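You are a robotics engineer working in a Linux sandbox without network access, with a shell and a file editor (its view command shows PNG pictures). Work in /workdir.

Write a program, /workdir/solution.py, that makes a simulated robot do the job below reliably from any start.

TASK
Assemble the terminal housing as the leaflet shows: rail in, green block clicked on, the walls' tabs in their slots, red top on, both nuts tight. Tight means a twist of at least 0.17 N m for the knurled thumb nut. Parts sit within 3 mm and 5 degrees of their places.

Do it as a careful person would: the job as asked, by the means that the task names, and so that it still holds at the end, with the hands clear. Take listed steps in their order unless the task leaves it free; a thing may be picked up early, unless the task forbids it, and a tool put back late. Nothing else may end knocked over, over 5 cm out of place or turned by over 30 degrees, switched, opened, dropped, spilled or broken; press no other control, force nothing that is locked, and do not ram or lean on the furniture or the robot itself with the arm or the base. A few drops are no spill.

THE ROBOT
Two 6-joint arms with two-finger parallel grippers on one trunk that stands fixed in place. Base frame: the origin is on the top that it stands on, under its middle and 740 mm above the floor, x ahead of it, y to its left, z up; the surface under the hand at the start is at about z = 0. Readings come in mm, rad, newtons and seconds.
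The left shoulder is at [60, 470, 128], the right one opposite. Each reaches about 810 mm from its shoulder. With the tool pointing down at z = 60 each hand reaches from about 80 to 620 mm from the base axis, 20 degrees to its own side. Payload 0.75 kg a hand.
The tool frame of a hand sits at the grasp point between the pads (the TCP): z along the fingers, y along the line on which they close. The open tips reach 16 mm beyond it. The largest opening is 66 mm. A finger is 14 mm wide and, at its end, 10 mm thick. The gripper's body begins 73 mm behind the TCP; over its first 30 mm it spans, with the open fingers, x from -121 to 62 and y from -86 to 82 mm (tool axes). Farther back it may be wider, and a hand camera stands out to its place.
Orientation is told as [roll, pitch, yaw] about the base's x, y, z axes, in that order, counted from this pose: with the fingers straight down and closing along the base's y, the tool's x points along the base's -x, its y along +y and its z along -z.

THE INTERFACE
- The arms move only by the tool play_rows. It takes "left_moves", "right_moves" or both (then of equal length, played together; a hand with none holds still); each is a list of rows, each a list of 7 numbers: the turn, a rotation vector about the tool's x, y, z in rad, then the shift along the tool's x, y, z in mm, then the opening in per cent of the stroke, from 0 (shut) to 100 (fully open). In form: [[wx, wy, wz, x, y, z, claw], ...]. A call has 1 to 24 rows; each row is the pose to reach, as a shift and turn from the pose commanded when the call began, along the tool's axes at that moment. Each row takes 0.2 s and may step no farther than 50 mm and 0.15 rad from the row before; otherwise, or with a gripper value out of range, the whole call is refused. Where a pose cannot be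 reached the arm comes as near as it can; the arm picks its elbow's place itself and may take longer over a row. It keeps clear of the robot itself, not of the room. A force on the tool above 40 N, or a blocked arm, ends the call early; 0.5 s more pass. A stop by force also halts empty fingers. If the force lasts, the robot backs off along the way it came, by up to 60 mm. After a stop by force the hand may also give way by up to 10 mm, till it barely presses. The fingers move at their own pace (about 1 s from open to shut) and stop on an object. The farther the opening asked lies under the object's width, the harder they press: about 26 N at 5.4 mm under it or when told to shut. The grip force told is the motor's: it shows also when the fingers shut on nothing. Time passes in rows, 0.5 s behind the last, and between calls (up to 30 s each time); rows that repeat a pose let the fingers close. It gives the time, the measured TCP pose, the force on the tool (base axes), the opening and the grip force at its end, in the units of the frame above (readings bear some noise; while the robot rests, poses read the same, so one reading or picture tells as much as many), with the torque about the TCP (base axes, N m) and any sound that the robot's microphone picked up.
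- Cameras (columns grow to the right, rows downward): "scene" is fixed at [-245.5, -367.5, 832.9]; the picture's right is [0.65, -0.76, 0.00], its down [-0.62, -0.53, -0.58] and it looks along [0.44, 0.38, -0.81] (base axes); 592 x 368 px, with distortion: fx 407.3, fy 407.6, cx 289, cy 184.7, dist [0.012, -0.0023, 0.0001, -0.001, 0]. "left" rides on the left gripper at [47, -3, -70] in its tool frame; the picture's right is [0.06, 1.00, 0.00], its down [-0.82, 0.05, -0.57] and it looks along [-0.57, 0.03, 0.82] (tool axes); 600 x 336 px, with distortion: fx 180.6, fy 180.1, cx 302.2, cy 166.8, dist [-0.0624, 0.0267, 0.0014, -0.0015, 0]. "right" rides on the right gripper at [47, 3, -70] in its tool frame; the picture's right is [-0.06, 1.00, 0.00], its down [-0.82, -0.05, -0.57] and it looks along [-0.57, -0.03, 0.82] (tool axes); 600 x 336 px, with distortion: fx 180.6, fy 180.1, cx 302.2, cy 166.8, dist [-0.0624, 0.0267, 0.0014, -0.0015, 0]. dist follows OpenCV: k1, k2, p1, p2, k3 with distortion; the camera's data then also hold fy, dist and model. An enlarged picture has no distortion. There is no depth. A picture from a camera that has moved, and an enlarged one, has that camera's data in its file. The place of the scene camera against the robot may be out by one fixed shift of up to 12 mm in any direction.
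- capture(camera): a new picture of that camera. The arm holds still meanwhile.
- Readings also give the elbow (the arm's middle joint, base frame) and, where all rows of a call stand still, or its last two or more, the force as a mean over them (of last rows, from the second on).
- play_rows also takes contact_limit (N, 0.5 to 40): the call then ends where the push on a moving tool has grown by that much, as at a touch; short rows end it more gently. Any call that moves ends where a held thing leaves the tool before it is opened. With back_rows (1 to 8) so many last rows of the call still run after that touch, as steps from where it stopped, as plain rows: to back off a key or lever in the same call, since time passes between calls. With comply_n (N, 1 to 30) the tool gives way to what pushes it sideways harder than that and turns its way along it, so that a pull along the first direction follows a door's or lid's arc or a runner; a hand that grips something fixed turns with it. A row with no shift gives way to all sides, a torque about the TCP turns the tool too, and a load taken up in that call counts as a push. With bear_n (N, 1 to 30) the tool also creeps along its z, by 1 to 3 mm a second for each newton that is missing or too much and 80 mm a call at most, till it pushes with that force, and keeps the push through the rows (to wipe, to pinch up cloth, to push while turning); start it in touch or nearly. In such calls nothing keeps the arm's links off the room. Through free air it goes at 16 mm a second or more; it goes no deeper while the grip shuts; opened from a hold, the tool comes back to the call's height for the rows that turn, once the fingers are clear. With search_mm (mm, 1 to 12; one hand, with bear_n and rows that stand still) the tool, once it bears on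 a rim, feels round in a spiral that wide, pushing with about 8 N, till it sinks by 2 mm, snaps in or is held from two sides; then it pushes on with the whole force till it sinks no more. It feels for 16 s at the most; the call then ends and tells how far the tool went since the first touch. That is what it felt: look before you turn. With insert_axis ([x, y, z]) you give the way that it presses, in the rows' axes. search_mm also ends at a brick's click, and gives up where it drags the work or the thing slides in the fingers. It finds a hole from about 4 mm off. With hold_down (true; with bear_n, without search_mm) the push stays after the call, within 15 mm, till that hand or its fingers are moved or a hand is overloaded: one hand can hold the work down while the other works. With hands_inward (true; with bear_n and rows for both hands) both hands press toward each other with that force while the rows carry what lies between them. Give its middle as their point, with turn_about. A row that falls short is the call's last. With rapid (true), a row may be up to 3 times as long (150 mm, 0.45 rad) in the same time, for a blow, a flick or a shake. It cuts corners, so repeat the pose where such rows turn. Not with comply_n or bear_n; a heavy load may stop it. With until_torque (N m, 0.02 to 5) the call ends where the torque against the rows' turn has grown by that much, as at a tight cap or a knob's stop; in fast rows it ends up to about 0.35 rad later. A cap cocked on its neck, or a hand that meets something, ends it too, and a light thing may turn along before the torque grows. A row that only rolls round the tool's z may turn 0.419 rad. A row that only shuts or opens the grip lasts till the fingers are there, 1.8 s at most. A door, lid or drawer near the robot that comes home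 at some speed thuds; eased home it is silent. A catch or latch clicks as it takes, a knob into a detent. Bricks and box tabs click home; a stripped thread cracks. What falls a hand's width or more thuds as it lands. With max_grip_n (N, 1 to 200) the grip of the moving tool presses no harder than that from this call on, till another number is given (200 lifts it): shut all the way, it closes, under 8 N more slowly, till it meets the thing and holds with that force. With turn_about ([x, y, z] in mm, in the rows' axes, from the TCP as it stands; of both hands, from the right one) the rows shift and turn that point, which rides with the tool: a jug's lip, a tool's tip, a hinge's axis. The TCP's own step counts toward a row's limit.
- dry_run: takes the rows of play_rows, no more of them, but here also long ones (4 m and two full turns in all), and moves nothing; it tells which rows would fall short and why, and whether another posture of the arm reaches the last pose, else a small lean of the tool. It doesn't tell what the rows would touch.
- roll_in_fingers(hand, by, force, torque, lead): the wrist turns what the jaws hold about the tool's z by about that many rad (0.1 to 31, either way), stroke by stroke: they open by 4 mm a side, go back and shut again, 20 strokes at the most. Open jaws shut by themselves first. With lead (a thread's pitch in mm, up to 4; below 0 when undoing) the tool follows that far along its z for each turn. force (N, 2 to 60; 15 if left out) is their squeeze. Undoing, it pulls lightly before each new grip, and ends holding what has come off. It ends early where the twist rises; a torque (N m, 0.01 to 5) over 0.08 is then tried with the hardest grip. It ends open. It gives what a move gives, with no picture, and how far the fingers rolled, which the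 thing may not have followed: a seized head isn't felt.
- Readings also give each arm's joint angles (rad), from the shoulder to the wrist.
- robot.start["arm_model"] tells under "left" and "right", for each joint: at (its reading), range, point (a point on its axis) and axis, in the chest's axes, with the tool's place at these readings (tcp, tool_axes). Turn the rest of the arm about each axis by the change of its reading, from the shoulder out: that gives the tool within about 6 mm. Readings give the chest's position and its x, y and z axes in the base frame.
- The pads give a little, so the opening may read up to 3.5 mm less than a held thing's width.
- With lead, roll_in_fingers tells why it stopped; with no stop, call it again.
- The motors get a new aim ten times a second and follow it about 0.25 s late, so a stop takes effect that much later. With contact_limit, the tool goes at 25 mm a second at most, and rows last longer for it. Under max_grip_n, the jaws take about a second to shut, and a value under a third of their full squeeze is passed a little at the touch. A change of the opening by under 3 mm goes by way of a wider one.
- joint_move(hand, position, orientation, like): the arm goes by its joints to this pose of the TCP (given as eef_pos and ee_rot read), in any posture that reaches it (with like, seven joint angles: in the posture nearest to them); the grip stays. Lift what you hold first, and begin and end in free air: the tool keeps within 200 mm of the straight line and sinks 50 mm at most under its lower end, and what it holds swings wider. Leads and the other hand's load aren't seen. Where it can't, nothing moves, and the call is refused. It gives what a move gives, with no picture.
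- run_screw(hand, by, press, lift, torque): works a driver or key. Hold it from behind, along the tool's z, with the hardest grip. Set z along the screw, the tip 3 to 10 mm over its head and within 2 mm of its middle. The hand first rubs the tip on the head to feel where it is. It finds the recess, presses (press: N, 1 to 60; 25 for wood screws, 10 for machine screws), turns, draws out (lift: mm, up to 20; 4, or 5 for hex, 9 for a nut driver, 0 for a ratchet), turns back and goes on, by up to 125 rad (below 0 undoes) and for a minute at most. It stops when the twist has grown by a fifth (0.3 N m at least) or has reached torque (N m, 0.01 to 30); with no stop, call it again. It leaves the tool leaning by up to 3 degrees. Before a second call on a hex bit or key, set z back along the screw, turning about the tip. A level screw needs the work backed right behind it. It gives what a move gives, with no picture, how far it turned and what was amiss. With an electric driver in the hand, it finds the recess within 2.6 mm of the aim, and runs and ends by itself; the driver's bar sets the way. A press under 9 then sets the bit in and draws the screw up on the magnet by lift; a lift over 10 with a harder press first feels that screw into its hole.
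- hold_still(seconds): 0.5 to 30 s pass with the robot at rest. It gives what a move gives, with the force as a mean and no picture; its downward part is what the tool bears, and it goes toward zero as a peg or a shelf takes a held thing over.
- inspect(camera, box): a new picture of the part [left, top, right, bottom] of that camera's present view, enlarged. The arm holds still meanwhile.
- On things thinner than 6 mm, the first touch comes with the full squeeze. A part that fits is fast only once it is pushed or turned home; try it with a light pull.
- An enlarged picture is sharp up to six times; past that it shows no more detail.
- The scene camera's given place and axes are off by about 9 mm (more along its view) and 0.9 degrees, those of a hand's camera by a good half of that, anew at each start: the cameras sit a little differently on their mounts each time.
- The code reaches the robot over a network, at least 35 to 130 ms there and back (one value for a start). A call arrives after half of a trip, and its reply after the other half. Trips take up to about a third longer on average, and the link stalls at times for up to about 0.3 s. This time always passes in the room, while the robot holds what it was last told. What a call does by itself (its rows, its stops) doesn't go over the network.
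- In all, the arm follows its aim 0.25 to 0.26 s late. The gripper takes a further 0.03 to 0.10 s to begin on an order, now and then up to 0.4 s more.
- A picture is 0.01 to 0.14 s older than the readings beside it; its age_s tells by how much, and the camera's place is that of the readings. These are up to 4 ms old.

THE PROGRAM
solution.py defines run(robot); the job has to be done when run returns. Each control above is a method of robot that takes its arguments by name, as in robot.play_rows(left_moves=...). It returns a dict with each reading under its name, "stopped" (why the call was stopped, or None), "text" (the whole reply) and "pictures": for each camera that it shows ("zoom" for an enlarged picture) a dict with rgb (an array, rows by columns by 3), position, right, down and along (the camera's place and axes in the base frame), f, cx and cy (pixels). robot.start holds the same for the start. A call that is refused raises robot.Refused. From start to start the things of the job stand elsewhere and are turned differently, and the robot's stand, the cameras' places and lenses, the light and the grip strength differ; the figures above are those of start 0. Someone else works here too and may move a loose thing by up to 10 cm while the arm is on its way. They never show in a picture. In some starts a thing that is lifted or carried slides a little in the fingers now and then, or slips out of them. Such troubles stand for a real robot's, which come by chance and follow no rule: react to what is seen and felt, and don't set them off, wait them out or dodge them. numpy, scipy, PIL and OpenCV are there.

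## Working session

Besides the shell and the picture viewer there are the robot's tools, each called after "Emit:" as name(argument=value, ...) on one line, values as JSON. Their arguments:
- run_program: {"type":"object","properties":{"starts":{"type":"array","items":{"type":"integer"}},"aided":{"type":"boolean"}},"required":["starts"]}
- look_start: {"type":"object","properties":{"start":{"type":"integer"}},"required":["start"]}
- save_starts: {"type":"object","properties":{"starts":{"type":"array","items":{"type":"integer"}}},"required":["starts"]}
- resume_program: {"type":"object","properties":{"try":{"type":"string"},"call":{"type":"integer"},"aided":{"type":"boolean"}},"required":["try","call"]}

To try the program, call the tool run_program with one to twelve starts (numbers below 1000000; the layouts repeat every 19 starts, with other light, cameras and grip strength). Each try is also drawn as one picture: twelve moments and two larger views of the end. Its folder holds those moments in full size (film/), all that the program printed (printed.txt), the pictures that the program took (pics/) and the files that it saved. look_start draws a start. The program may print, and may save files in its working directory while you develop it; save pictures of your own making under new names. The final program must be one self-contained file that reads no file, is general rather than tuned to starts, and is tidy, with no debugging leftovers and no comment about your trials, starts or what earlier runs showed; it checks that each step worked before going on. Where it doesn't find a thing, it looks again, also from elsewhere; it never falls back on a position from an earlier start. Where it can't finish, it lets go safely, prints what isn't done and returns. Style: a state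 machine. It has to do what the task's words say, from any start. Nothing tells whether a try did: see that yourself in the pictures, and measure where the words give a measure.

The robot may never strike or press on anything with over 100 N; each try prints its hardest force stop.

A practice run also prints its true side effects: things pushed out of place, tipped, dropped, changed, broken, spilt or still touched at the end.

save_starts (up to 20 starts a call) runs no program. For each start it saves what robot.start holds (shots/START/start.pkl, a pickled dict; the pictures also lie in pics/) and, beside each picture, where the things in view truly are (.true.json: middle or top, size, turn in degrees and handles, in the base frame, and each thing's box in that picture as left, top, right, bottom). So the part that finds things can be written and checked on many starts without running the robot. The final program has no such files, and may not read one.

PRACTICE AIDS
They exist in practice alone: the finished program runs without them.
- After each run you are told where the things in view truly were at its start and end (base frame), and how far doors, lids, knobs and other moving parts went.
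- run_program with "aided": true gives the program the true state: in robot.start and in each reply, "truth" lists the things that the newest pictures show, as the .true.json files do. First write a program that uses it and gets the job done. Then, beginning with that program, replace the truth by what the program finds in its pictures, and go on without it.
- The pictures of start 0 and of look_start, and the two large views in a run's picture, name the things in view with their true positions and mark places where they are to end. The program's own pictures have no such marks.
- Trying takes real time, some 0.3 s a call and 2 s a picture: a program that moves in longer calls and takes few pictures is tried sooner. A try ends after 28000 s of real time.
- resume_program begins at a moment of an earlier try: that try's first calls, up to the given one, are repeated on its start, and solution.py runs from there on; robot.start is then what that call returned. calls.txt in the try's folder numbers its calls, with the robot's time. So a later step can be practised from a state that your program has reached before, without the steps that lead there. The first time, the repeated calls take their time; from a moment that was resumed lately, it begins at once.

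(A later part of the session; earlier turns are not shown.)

```bash
cd /workdir && wc -l src/*.py && cat build.py && cat dev/harness.py && cat src/a_geom.py src/c_parts.py
```

```text
  112 src/a_geom.py
  330 src/b_vision.py
  108 src/c_parts.py
  225 src/d_arm.py
  215 src/e_scene.py
  138 src/f_motion.py
  219 src/g_survey.py
  134 src/h_plan.py
  190 src/i_job.py
 1671 total
import glob
text='\n\n'.join(open(f).read().rstrip('\n')+'\n' for f in sorted(glob.glob('/workdir/src/*.py')))
open('/workdir/dev/prog.py','w').write(text)
import pickle,os,sys,json,time,traceback,numpy as np,cv2
import prog
from prog import *
np.set_printoptions(precision=1,suppress=True,linewidth=220)
CALLS=[0]
class Counting:
    def __init__(s,r): s._r=r; s.start=r.start; s.Refused=r.Refused
    def __getattr__(s,n):
        f=getattr(s._r,n)
        def g(**k):
            CALLS[0]+=1; r=f(**k)
            if 'truth' in r and r['truth']: TRUTH[0]=r['truth']
            return r
        return g
TRUTH=[None]
def fmt(w):
    if isinstance(w,(float,np.floating)): return '%.2f'%w
    if isinstance(w,(list,tuple)): return '['+' '.join(fmt(x) for x in w)+']'
    if isinstance(w,np.ndarray): return '['+' '.join('%.1f'%x for x in w.ravel())+']'
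    return str(w)
LOG=[]
def note(*w):
    line=f'{CALLS[0]} '+' '.join(fmt(x) for x in w); LOG.append(line); open('notes.txt','a').write(line+'\n')
prog.note=note
prog.Link.__getstate__=lambda s:{'readings':{k:v for k,v in s.readings.items() if k!='pictures'}}
def draw(look,name):
    ims=[]
    for pic in look.fit.pictures:
        im=cv2.resize(np.clip(pic.rgb,0,255).astype(np.uint8)[:,:,::-1],None,fx=1.5,fy=1.5,interpolation=cv2.INTER_CUBIC)
        for b in look.fit.bodies:
            if not any(p is pic and x is b for p,x in look.fit.pairs): continue
            E=look.fit.edges(pic,b)
            if not len(E.pixel): continue
            o,c=E.match(pic,2.5)
            for u,oo,cc in zip(E.pixel,o,c):
                cv2.circle(im,tuple(int(x) for x in np.round(((u+.5)*1.5-.5)*16)),14,(0,255,0) if abs(oo)<1 and cc>.3 else (255,0,255),-1,cv2.LINE_AA,4)
        ims.append(im)
    cv2.imwrite(name,np.hstack(ims))
def checkpoint(job):
    look=job.__dict__.pop('look',None)
    if look: draw(look,f'look_{CALLS[0]:03d}.jpg')
    pickle.dump(job,open(f'ck_{CALLS[0]:03d}_{job.state.name}.pkl','wb'))
def start(robot,ck=None):
    r=Counting(robot)
    if ck:
        job=pickle.load(open(ck,'rb')); job.scene.arms[0].link.robot=r; CALLS[0]=int(os.path.basename(ck).split('_')[1])
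        for p in job.scene.parts: p.shape=SHAPES[p.kind]
        return job
    return Job(r)
def drive(job,until=None):
    try:
        while job.state is not State.DONE:
            job.step(); checkpoint(job)
            p=job.plan
            note('==',job.state.name,*( (p.part.kind,p.arm.name,p.cost,'stage' if p.seat is None else '') if p and job.state is State.FETCH else ()))
            if until and until(job): break
    except Exception:
        note(traceback.format_exc())
        if 'look' in job.__dict__: draw(job.look,f'look_{CALLS[0]:03d}.jpg')

_follow=Arm.follow
def follow(s,path,learn=True):
    s._q0=s.q; s._n=len(path); return _follow(s,path,learn)
_learn=Arm.learn
def learn(s,goal,way):
    open('moves.txt','a').write(json.dumps([s.name,s._n,s._q0.tolist(),goal.tolist(),s.q.tolist(),np.array(way,float).tolist(),s.aim_for(goal,way).tolist(),s.sag(goal).tolist()])+'\n'); _learn(s,goal,way)
Arm.follow=follow; Arm.learn=learn
import collections
import enum
import functools
import itertools
import math

import cv2
import numpy as np
from scipy.spatial.transform import Rotation

# --------------------------------------------------------------------------- geometry
# Lengths are in mm, angles in rad. A pose is a 4 x 4 matrix; a twist is [shift, turn].

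X, Y, Z = np.eye(3)
DEG = math.pi / 180
TOOL_DOWN = np.diag([-1.0, 1.0, -1.0])


def pose(place=(0, 0, 0), turn=None):
    T = np.eye(4)
    T[:3, 3] = place
    if turn is not None:
        T[:3, :3] = turn
    return T


def rot(vector):
    return cv2.Rodrigues(np.asarray(vector, float))[0]


def rotvec(R):
    return Rotation.from_matrix(R).as_rotvec()


def flat(x, y, yaw, z=0.0):
    """The pose of a thing that stands level."""
    return pose((x, y, z), rot(Z * yaw))


def yaw_of(T):
    return math.atan2(T[1, 0], T[0, 0])


def tilt_of(T):
    return math.acos(np.clip(T[2, 2], -1, 1))


def inv(T):
    return pose(-T[:3, :3].T @ T[:3, 3], T[:3, :3].T)


def apply(T, points):
    return np.asarray(points, float) @ T[:3, :3].T + T[:3, 3]


def from_twist(twist):
    return pose(twist[:3], rot(twist[3:]))


def to_twist(T):
    return np.r_[T[:3, 3], rotvec(T[:3, :3])]


def adjoint(T):
    A = np.zeros((6, 6))
    A[:3, :3] = A[3:, 3:] = T[:3, :3]
    A[:3, 3:] = np.cross(T[:3, 3], T[:3, :3].T).T
    return A


def unit(v):
    v = np.asarray(v, float)
    return v / np.maximum(np.linalg.norm(v, axis=-1, keepdims=True), 1e-9)


def wrap(angle):
    return (angle + math.pi) % (2 * math.pi) - math.pi


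def spread(shift, turn):
    """A pose's covariance from its standard deviations (one number or three for each)."""
    return np.diag(np.r_[np.broadcast_to(shift, 3), np.broadcast_to(turn, 3)].astype(float) ** 2)


def box_planes(low, high):
    """A box as six half-spaces n . p + d <= 0."""
    return np.c_[np.r_[np.eye(3), -np.eye(3)], np.r_[-np.maximum(low, high), np.minimum(low, high)]]


def moved_planes(T, planes):
    normals = planes[..., :3] @ T[:3, :3].T
    return np.concatenate([normals, planes[..., 3:] - normals @ T[:3, 3:]], axis=-1)


def hidden(points, eye, solids):
    """Which points have one of the convex solids between them and the eye."""
    if len(solids) == 0 or len(points) == 0:
        return np.zeros(len(points), bool)
    near = np.einsum("nk,mjk->nmj", points, solids[..., :3]) + solids[..., 3]
    far = solids[..., :3] @ eye + solids[..., 3]
    change = far - near
    change[np.abs(change) < 1e-9] = 1e-9
    share = -near / change
    enter = np.where(change < 0, share, 0).max(axis=2)
    leave = np.where(change > 0, share, 1).min(axis=2)
    return (enter < leave).any(axis=1)


def camera_pose(data):
    """A camera's pose as a picture's data give it."""
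    u, _, v = np.linalg.svd(np.array([data["right"], data["down"], data["along"]]).T)
    return pose(data["position"], u @ v)
# --------------------------------------------------------------------------- the parts
# A part's frame lies under its middle, with x along its length and z up.

DECK = 16.0           # height of the base's upper face
STUD_X, STUD_TOP = 55.0, 80.0


def base_shape():
    shape = Shape()
    shape.block((-87, -57, 0), (87, 57, DECK), YELLOW, 0.5, radius=1.0, foot=False)
    for i in (-1, 1):
        for j in (-1, 1):
            shape.rectangle((40 * i, 44 * j, DECK), 17.3 * X, 2.8 * Y, DARK)
            shape.rectangle((74 * i, 15 * j, DECK), 2.8 * X, 17.3 * Y, DARK)
        shape.post(STUD_X * i, 0, DECK + 20, STUD_TOP - 2, 3.0, ANY, 0.8)
        shape.solid((STUD_X * i - 2.2, -2.2, DECK), (STUD_X * i + 2.2, 2.2, STUD_TOP))
    return shape.done()


def rail_shape():
    shape = Shape()
    for j in (-1, 1):
        shape.patch([(68 * j, 12.1 * j, 15), (68 * j, 17.5 * j, 15), (-68 * j, 17.5 * j, 15), (-68 * j, 12.1 * j, 15)],
                    Z, GREY, closed=False)
        shape.ridge((-68, 12.1 * j, 15), (68, 12.1 * j, 15), Z, -j * Y, ANY, 0.3)
        shape.patch([(68 * j, -11 * j, 1.5), (68 * j, 11 * j, 1.5)], Z, GREY, closed=False)
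        shape.disc((STUD_X * j, 0, 1.5), 3.8, NOT_GREY, 2.0)
        shape.solid((-68, 12.1 * j, 13.5), (68, 17.5 * j, 15))
        shape.solid((-68, 12.1 * j, 0), (68, 13.5 * j, 15))
        for i in (-1, 1):
            shape.rectangle((23.2 * i, 15 * j, 19), 2.4 * X, 4 * Y, ANY, 0.5)
    shape.solid((-68, -12, 0), (68, 12, 1.5))
    return shape.done()


def block_shape():
    shape = Shape()
    shape.block((-20, -21.9, 4), (20, 21.9, 30.5), GREEN, radius=0.5, foot=False)
    shape.rectangle((0, 0, 30.5), 39.3 * X, 6 * Y, GREY)
    for i in range(-2, 3):
        for j in (-1, 1):
            shape.disc((8 * i, 12 * j, 30.7), 2.1, LIGHT, 0.5, count=8)
    return shape.done()


def wall_shape():
    """The long plate lies at y = -21; the two bent ends point towards +y."""
    shape = Shape()
    shape.patch([(x, y, 63) for x, y in ((-75, -22.1), (75, -22.1), (75, 22.1), (72.8, 22.1), (72.8, -19.9),
                                         (-72.8, -19.9), (-72.8, 22.1), (-75, 22.1))], Z, GREY)
    shape.patch([(x, -22, z) for x, z in ((-8.7, 25.7), (-2, 25.7), (9.1, 35.6), (-2, 45.5), (-8.7, 45.5),
                                          (2.4, 35.6))], -Y, DARK)
    shape.solid((-75, -22, 8), (75, -20, 63))
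    for y, face in ((-22, -Y), (-20, Y)):
        for low, high in ((-73, -49), (-31, 31), (49, 73)):
            shape.ridge((low, y, 8), (high, y, 8), face, -Z, ANY, 0.4)
        for x in (-40, 40):
            shape.ridge((x - 5, y, 0), (x + 5, y, 0), face, -Z, ANY, 0.4)
            for i in (-1, 1):
                shape.ridge((x + 8 * i, y, 3.5), (x + 8 * i, y, 7.5), face, i * X, ANY, 0.6)
        for k in range(5):
            for j in (-1, 1):
                shape.ridge((28 + 8 * k + 1.5 * j, y, 24), (28 + 8 * k + 1.5 * j, y, 48), face, -j * X, ANY, 0.2)
    for i in (-1, 1):
        shape.solid((75 * i, -22, 8), (73 * i, 22, 63))
        shape.solid((32 * i, -22, 0), (48 * i, -20, 8))
        shape.solid((75 * i, 0, 0), (73 * i, 16, 8))
        shape.ridge((75 * i, -22, 9), (75 * i, -22, 62), i * X, -Y, ANY, 0.4)
        for x, face in ((75 * i, i * X), (73 * i, -i * X)):
            shape.ridge((x, 22, 9), (x, 22, 62), face, Y, ANY, 0.4)
            shape.ridge((x, -20, 8), (x, -1, 8), face, -Z, ANY, 0.4)
            shape.ridge((x, 3, 0), (x, 13, 0), face, -Z, ANY, 0.4)
    return shape.done()


def top_shape():
    shape = Shape()
    shape.block((-78.45, -48.45, 0), (78.45, 48.45, 10), RED, 0.7, radius=1.0, foot=False)
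    shape.rectangle((0, 0, 30), 35.8 * X, 15.5 * Y, GREY)
    shape.solid((-18, -7.7, 10), (18, 7.7, 30))
    for i in (-1, 1):
        shape.disc((STUD_X * i, 0, 10), 3.65, ANY, 1.5)
        shape.patch([(17.9 * i, 7.7 * i, 11.5), (17.9 * i, 15.9 * i, 11.5), (-17.9 * i, 15.9 * i, 11.5),
                     (-17.9 * i, 7.7 * i, 11.5)], Z, GREY, closed=False)
    return shape.done()


def nut_shape():
    shape = Shape()
    shape.disc((0, 0, 15), 11.6, GREY, count=48)
    shape.disc((0, 0, 15), 3.2, ANY, count=24)
    shape.solid((-8, -8, 4), (8, 8, 15))
    return shape.done()


def leaflet_shape():
    """A board that leans back on a stand; it faces -y."""
    shape = Shape(step=8.0)
    face = unit((0, -265, 148))
    shape.patch([(-210, -91, 0), (210, -91, 0), (210, 57, 265), (-210, 57, 265)], face, GREY)
    back = unit((0, 265, 42))
    shape.solids.append(np.array([[*face, 91 * face[1]], [*back, -102 * back[1]], [1, 0, 0, -210], [-1, 0, 0, -210],
                                  [0, 0, 1, -267], [0, 0, -1, 0]]))
    return shape.done()


SHAPES = {"leaflet": leaflet_shape(), "base": base_shape(), "rail": rail_shape(), "block": block_shape(),
          "wall": wall_shape(), "top": top_shape(), "nut": nut_shape()}
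```

```bash
cd /workdir && cat src/b_vision.py
```

```text
# --------------------------------------------------------------------------- edge models

# What is higher on the inner side of an edge, as weights of red, green and blue, in a
# picture whose colours are balanced so that the table has TABLE_COLOUR's hue.
TABLE_COLOUR = np.array([1.0, 0.79, 0.64])
LIGHT, DARK, YELLOW, RED, GREEN, GREY, NOT_GREY, ANY = range(8)
CHANNELS = np.array([[0.33, 0.33, 0.33], [-0.33, -0.33, -0.33], [0.45, 0.45, -1.0], [0.8, -1.0, 0.0],
                     [-1.1, 1.4, 0.0], [-1.45, 0.0, 2.27], [1.45, 0.0, -2.27], [0.5, 0.4, -0.1]], np.float32)


class Shape:
    """A part as points on its edges, and as convex solids that hide what lies behind them."""

    def __init__(self, step=3.0):
        self.step, self.rows, self.solids = step, [], []

    def _edge(self, a, b, first, second, radius, channel, weight):
        a, b = np.array(a, float), np.array(b, float)
        length = np.linalg.norm(b - a)
        count = max(1, round(length / self.step))
        for share in (np.arange(count) + 0.5) / count:
            self.rows.append([*(a + share * (b - a)), *unit(b - a), *first, *second, radius, channel,
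                              weight, min(length / count, self.step)])

    def patch(self, corners, normal, channel, weight=1.0, closed=True):
        """The border of a flat patch whose corners run anticlockwise about its normal."""
        corners = np.array(corners, float)
        ends = np.roll(corners, -1, axis=0) if closed else corners[1:]
        for a, b in zip(corners, ends):
            self._edge(a, b, normal, np.cross(normal, unit(b - a)), -1, channel, weight)

    def rectangle(self, centre, along, across, channel, weight=1.0):
        along, across = np.array(along, float) / 2, np.array(across, float) / 2
        self.patch([centre + s * along + t * across for s, t in ((-1, -1), (1, -1), (1, 1), (-1, 1))],
                   unit(np.cross(along, across)), channel, weight)

    def disc(self, centre, radius, channel, weight=1.0, count=16):
        angles = np.arange(count) * 2 * math.pi / count
        ring = np.c_[np.cos(angles), np.sin(angles), 0 * angles] * radius / math.cos(math.pi / count)
        self.patch(centre + ring, Z, channel, weight)

    def ridge(self, a, b, first, second, channel, weight=1.0, radius=0.0):
        """An edge between two faces, rounded by radius; it counts where it is the outline."""
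        shift = radius * (np.array(first) + second)
        self._edge(a - shift, b - shift, first, second, radius, channel, weight)

    def block(self, low, high, channel, weight=1.0, radius=0.0, foot=True):
        """A box's outline edges, less its corners; the upper and upright ones are rounded."""
        bounds = np.array([low, high], float)
        for axis in range(3):
            u, v = (axis + 1) % 3, (axis + 2) % 3
            for i, j in ((0, 0), (0, 1), (1, 0), (1, 1)):
                a, b = bounds.copy()
                a[axis] += radius + 0.5
                b[axis] -= radius + 0.5
                a[u] = b[u] = bounds[i, u]
                a[v] = b[v] = bounds[j, v]
                lower = axis != 2 and a[2] == low[2]
                if foot or not lower:
                    self.ridge(a, b, np.eye(3)[u] * (2 * i - 1), np.eye(3)[v] * (2 * j - 1), channel, weight,
                               0.0 if lower else radius)
        self.solid(low, high)

    def post(self, x, y, low, high, radius, channel, weight=1.0):
        for first, second in ((X, Y), (Y, -X), (-X, -Y), (-Y, X)):
            self._edge((x, y, low), (x, y, high), first, second, radius, channel, weight)

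    def solid(self, low, high):
        self.solids.append(box_planes(np.array(low, float), np.array(high, float)))

    def done(self):
        rows = self.rows = np.array(self.rows)
        self.point, self.tangent, self.first, self.second = (rows[:, i:i + 3] for i in (0, 3, 6, 9))
        self.radius, self.channel, self.weight = rows[:, 12], rows[:, 13].astype(int), rows[:, 14]
        self.length, self.solids = rows[:, 15], np.array(self.solids).reshape(-1, 6, 4)
        self.corners = np.array(list(itertools.product(*zip(self.point.min(0) * (1, 1, 0), self.point.max(0)))))
        return self

    def joined(self, other, place):
        """This shape with another one fixed to it; the other's edges count for less, as it has some play."""
        rows = other.rows.copy()
        rows[:, :12] = (rows[:, :12].reshape(-1, 3) @ place[:3, :3].T).reshape(-1, 12)
        rows[:, :3] += place[:3, 3]
        rows[:, 14] *= 0.4
        both = Shape()
        both.rows, both.solids = np.r_[self.rows, rows], np.r_[self.solids, moved_planes(place, other.solids)]
        return both.done()

    def facing(self, eye):
        """From an eye in the part's frame: edge points, inward directions, points just off
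        the surface, and which of them face the eye."""
        ray = unit(eye - self.point)
        first, second = (self.first * ray).sum(1), (self.second * ray).sum(1)
        outward = unit(np.cross(self.tangent, ray))
        outward *= np.sign((outward * (self.first + self.second)).sum(1))[:, None]
        painted = self.radius < 0
        radius = np.maximum(self.radius, 0)[:, None]
        point = self.point + radius * outward
        inward = np.where(painted[:, None], self.second, -outward)
        probe = point + np.where(painted[:, None], 0.4 * self.first, (0.45 * radius + 0.4) * outward)
        return point, inward, probe, np.where(painted, first > 0.15, first * second < 0)


class Picture:
    """An undistorted picture, with the estimate of its camera's pose."""

    def __init__(self, data, camera, doubt):
        self.rgb = data["rgb"].astype(np.float32)
        self.f, self.centre = data["f"], np.array([data["cx"], data["cy"]])
        self.size = np.array(self.rgb.shape[1::-1])
        self.camera, self.doubt = camera, doubt
        self._blurred = {}

    def blurred(self, sigma):
        if sigma not in self._blurred:
            self._blurred[sigma] = cv2.GaussianBlur(self.rgb, (0, 0), sigma)
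        return self._blurred[sigma]

    def pixels(self, points):
        """Of points in the camera's frame."""
        return points[..., :2] / np.maximum(points[..., 2:], 1.0) * self.f + self.centre

    def inside(self, pixels, margin=0):
        return ((pixels >= margin) & (pixels <= self.size - 1 - margin)).all(axis=-1)

    def on_level(self, pixels, height):
        """Where the rays of these pixels meet a level plane."""
        pixels = np.asarray(pixels, float)
        rays = np.c_[(pixels - self.centre) / self.f, np.ones(len(pixels))] @ self.camera[:3, :3].T
        return self.camera[:3, 3] + rays * (height - self.camera[2, 3]) / np.minimum(rays[:, 2:], -1e-3)


class Edges:
    """The edge points of one part that a picture should show."""

    def __init__(self, picture, shape, place, solids, margin=3):
        local = inv(picture.camera) @ place
        point, inward, probe, keep = shape.facing(inv(local)[:3, 3])
        seen = apply(local, point)
        pixel = picture.pixels(seen)
        along = picture.pixels(seen + 0.01 * shape.tangent @ local[:3, :3].T) - pixel
        scale = np.linalg.norm(along, axis=1) / 0.01
        keep &= (seen[:, 2] > 10) & picture.inside(pixel, margin) & (scale * seen[:, 2] > 0.2 * picture.f)
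        keep[keep] = ~hidden(apply(place, probe[keep]), picture.camera[:3, 3], solids)
        self.index = np.flatnonzero(keep)
        self.point, self.pixel, self.along = point[keep], pixel[keep], unit(along[keep])
        self.normal = self.along[:, ::-1] * [-1, 1]
        inner = picture.pixels(seen[keep] + 0.01 * inward[keep] @ local[:3, :3].T) - self.pixel
        self.normal *= np.sign((inner * self.normal).sum(1))[:, None]
        self.channel, self.span = shape.channel[keep], (scale * shape.length)[keep]
        self.weight = shape.weight[keep] * np.clip(self.span / 5, 0.2, 1.0)

    def strength(self, slope, level):
        """How well colour slopes (last axis) along the normals suit these edges."""
        signed = (slope * CHANNELS[self.channel][:, None]).sum(-1)
        either = np.hypot(slope @ CHANNELS[LIGHT], 0.5 * slope @ CHANNELS[GREY])
        return np.where((self.channel == ANY)[:, None], either, signed) / (level + 25)

    def match(self, picture, reach):
        """For each point, the offset of the best edge along its normal, and its clarity (0 to 1)."""
        step = 0.5 if reach <= 4 else 1.0
        offsets = np.arange(-reach - 2 * step, reach + 2.1 * step, step)
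        side = np.minimum(self.span, 9)[:, None, None, None] * np.array([-0.3, 0, 0.3])[None, None, :, None]
        grid = (self.pixel[:, None, None] + offsets[None, :, None, None] * self.normal[:, None, None]
                + side * self.along[:, None, None]).astype(np.float32).reshape(len(self.pixel), -1, 2)
        colours = cv2.remap(picture.blurred(0.7 if reach <= 4 else 1.2), grid, None, cv2.INTER_CUBIC,
                            borderMode=cv2.BORDER_REPLICATE).reshape(len(grid), -1, 3, 3).mean(axis=2)
        strength = self.strength((colours[:, 2:] - colours[:, :-2]) / (2 * step), colours.mean(axis=(1, 2))[:, None])
        left, mid, right = strength[:, :-2], strength[:, 1:-1], strength[:, 2:]
        offsets = offsets[2:-2]
        merit = np.where((mid >= left) & (mid > right), np.sqrt(np.maximum(mid, 0)), 0)
        best = (merit * np.exp(-0.5 * (offsets / reach) ** 2)).argmax(axis=1)
        left, mid, right, merit = (a[np.arange(len(best)), best] for a in (left, mid, right, merit))
        fine = np.clip(0.5 * (left - right) / np.minimum(left - 2 * mid + right, -1e-9), -0.5, 0.5)
        return offsets[best] + fine * step, np.clip((merit ** 2 - 0.008) / 0.03, 0, 1)


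class Body:
    """A part in a fit. Its doubt counts from the world, or from the camera of `rides_with`."""

    def __init__(self, shape, place, doubt, rides_with=None):
        self.shape, self.place, self.doubt, self.rides_with = shape, place, doubt, rides_with


class Fit:
    """Finds the poses of cameras and parts together, from the parts' edges in the pictures."""

    PIXEL_NOISE = 0.9

    def __init__(self, pictures, bodies, screens=()):
        """screens: solids that hide things, each as (the picture or body they move with, planes)."""
        self.pictures, self.bodies, self.screens = list(pictures), list(bodies), list(screens)
        self.slot = {id(node): slice(6 * i, 6 * i + 6) for i, node in enumerate(self.pictures + self.bodies)}
        self.size = 6 * len(self.slot)
        self.priors = [(None, p, p.camera, np.linalg.inv(p.doubt)) for p in self.pictures]
        self.priors += [(b.rides_with, b, inv(self._pose(b.rides_with)) @ b.place, np.linalg.inv(b.doubt))
                        for b in self.bodies]
        self.pairs = []
        self.covariance = np.linalg.inv(self._prior_terms()[0])
        self.random = np.random.default_rng(0)

    @staticmethod
    def _pose(node):
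        return np.eye(4) if node is None else node.camera if isinstance(node, Picture) else node.place

    def _move(self, step):
        for picture in self.pictures:
            picture.camera = picture.camera @ from_twist(step[self.slot[id(picture)]])
        for body in self.bodies:
            body.place = body.place @ from_twist(step[self.slot[id(body)]])

    def state(self):
        return [p.camera for p in self.pictures], [b.place for b in self.bodies], list(self.pairs), self.covariance

    def restore(self, state):
        cameras, places, self.pairs, self.covariance = state
        for picture, camera in zip(self.pictures, cameras):
            picture.camera = camera
        for body, place in zip(self.bodies, places):
            body.place = place

    def _between(self, a, b):
        """The pose of b seen from a, and its derivative by the state."""
        relative = inv(self._pose(a)) @ self._pose(b)
        J = np.zeros((6, self.size))
        J[:, self.slot[id(b)]] = np.eye(6)
        if a is not None:
            J[:, self.slot[id(a)]] = -adjoint(inv(relative))
        return relative, J

    def _prior_terms(self):
        H, g = np.zeros((self.size, self.size)), np.zeros(self.size)
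        for a, b, expected, information in self.priors:
            relative, J = self._between(a, b)
            H += J.T @ information @ J
            g -= J.T @ information @ to_twist(inv(expected) @ relative)
        return H, g

    def edges(self, picture, body):
        solids = [moved_planes(b.place, b.shape.solids) for b in self.bodies]
        solids += [moved_planes(self._pose(node), planes) for node, planes in self.screens]
        return Edges(picture, body.shape, body.place, np.concatenate(solids))

    def _pixel_slopes(self, picture, body, points):
        local, J = self._between(picture, body)
        seen = apply(local, points)
        lens = np.zeros((len(points), 2, 3))
        lens[:, 0, 0] = lens[:, 1, 1] = 1
        lens[:, :, 2] = -seen[:, :2] / seen[:, 2:]
        shift = lens @ local[:3, :3] * (picture.f / seen[:, 2])[:, None, None]
        return np.concatenate([shift, np.cross(points[:, None], shift)], axis=2) @ J

    def search(self, picture, body):
        """Tries poses all over the present doubt and moves to the one whose edges suit best."""
        edges = self.edges(picture, body)
        if len(edges.pixel) < 8:
            return
        pick = np.linspace(0, len(edges.pixel) - 1, min(len(edges.pixel), 160)).astype(int)
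        either = edges.channel[pick] == ANY
        root = np.linalg.cholesky(self.covariance + 1e-12 * np.eye(self.size))
        slopes = self._pixel_slopes(picture, body, edges.point[pick]).reshape(-1, self.size) @ root
        _, gains, modes = np.linalg.svd(slopes, full_matrices=False)
        gains, modes = gains[:6] / math.sqrt(len(pick)) + 1e-6, modes[:6]
        shifts = (slopes @ modes.T).astype(np.float32)
        used, layer = np.unique(edges.channel[pick], return_inverse=True)
        normal, weight = edges.normal[pick].astype(np.float32), edges.weight[pick].astype(np.float32)
        pool = np.zeros((1, 6))
        for sigma, radius, count, kept in ((2.5, None, 7000, 40), (2.5, 7, 3000, 20), (1.5, 3, 2000, 8),
                                           (1.2, 1.3, 1000, 1)):
            smooth = picture.blurred(sigma)
            planes = [smooth @ CHANNELS[c] for c in used]
            level = (smooth.mean(axis=2) + 25) * 8 / sigma
            gx, gy = (np.pad([cv2.Sobel(p, -1, i, 1 - i) / level for p in planes], ((0, 0), (1, 1), (1, 1)))
                      for i in (1, 0))
            width = 1.3 * np.ones(6) if radius is None else np.minimum(0.7, radius / gains)
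            trials = pool[np.arange(count) % len(pool)] + self.random.normal(size=(count, 6)) * width
            trials = np.r_[pool, trials]
            at = edges.pixel[pick] + (trials.astype(np.float32) @ shifts.T).reshape(len(trials), -1, 2)
            u, v = (np.clip(at[..., i] + 1.5, 0, picture.size[i] + 1).astype(np.int32) for i in (0, 1))
            response = gx[layer, v, u] * normal[:, 0] + gy[layer, v, u] * normal[:, 1]
            response[:, either] = np.abs(response[:, either])
            merit = (response / (np.abs(response) + 0.06)) @ weight / weight.sum() - 0.004 * (trials ** 2).sum(1)
            pool = trials[np.argsort(-merit)[:kept]]
        self._move(root @ modes.T @ pool[0])

    def _edge_terms(self, picture, body, reach):
        edges = self.edges(picture, body)
        if len(edges.pixel) == 0:
            return np.zeros((0, self.size)), np.zeros(0), np.zeros(0)
        offset, clarity = edges.match(picture, reach)
        J = np.einsum("ni,nij->nj", edges.normal, self._pixel_slopes(picture, body, edges.point))
        return J, offset, clarity * edges.weight

    def refine(self, reaches=(6, 3, 2, 2)):
        """Gauss-Newton on the distances to the nearest suitable edges."""
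        for reach in reaches if self.pairs else ():
            J, offset, weight = (np.concatenate(t) for t in zip(*(self._edge_terms(*p, reach) for p in self.pairs)))
            H0, g0 = self._prior_terms()
            step = np.zeros(self.size)
            for softness in (0.6 * reach, 0.35 * reach, 0.3 * reach):
                w = weight / (1 + ((offset - J @ step) / softness) ** 2) ** 2 / self.PIXEL_NOISE ** 2
                H = H0 + J.T @ (J * w[:, None])
                step = np.linalg.solve(H, g0 + J.T @ (w * offset))
            self._move(step)
            self.covariance = np.linalg.inv(H)

    def add(self, picture, body):
        self.search(picture, body)
        self.pairs.append((picture, body))
        self.refine()

    def evidence(self, picture, body):
        """What the edges alone tell of the camera's twist against the body: information and gradient."""
        J, offset, weight = self._edge_terms(picture, body, 2)
        J, w = J[:, self.slot[id(picture)]], weight / (1 + (offset / 0.6) ** 2) ** 2 / self.PIXEL_NOISE ** 2
        return J.T @ (J * w[:, None]), J.T @ (w * offset)

    def support(self, picture, body):
        """The share of the expected edges that the picture bears out, and how many there are."""
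        edges = self.edges(picture, body)
        if len(edges.pixel) < 6:
            return 0.0, 0
        offset, clarity = edges.match(picture, 3)
        good = (np.abs(offset) < 1.2) * np.minimum(1, 2 * clarity)
        return float(np.average(good, weights=edges.weight * np.where(edges.channel == ANY, 0.5, 1))), len(good)

    def doubt(self, a, b):
        """The covariance of b's pose seen from a."""
        J = self._between(a, b)[1]
        return J @ self.covariance @ J.T
```

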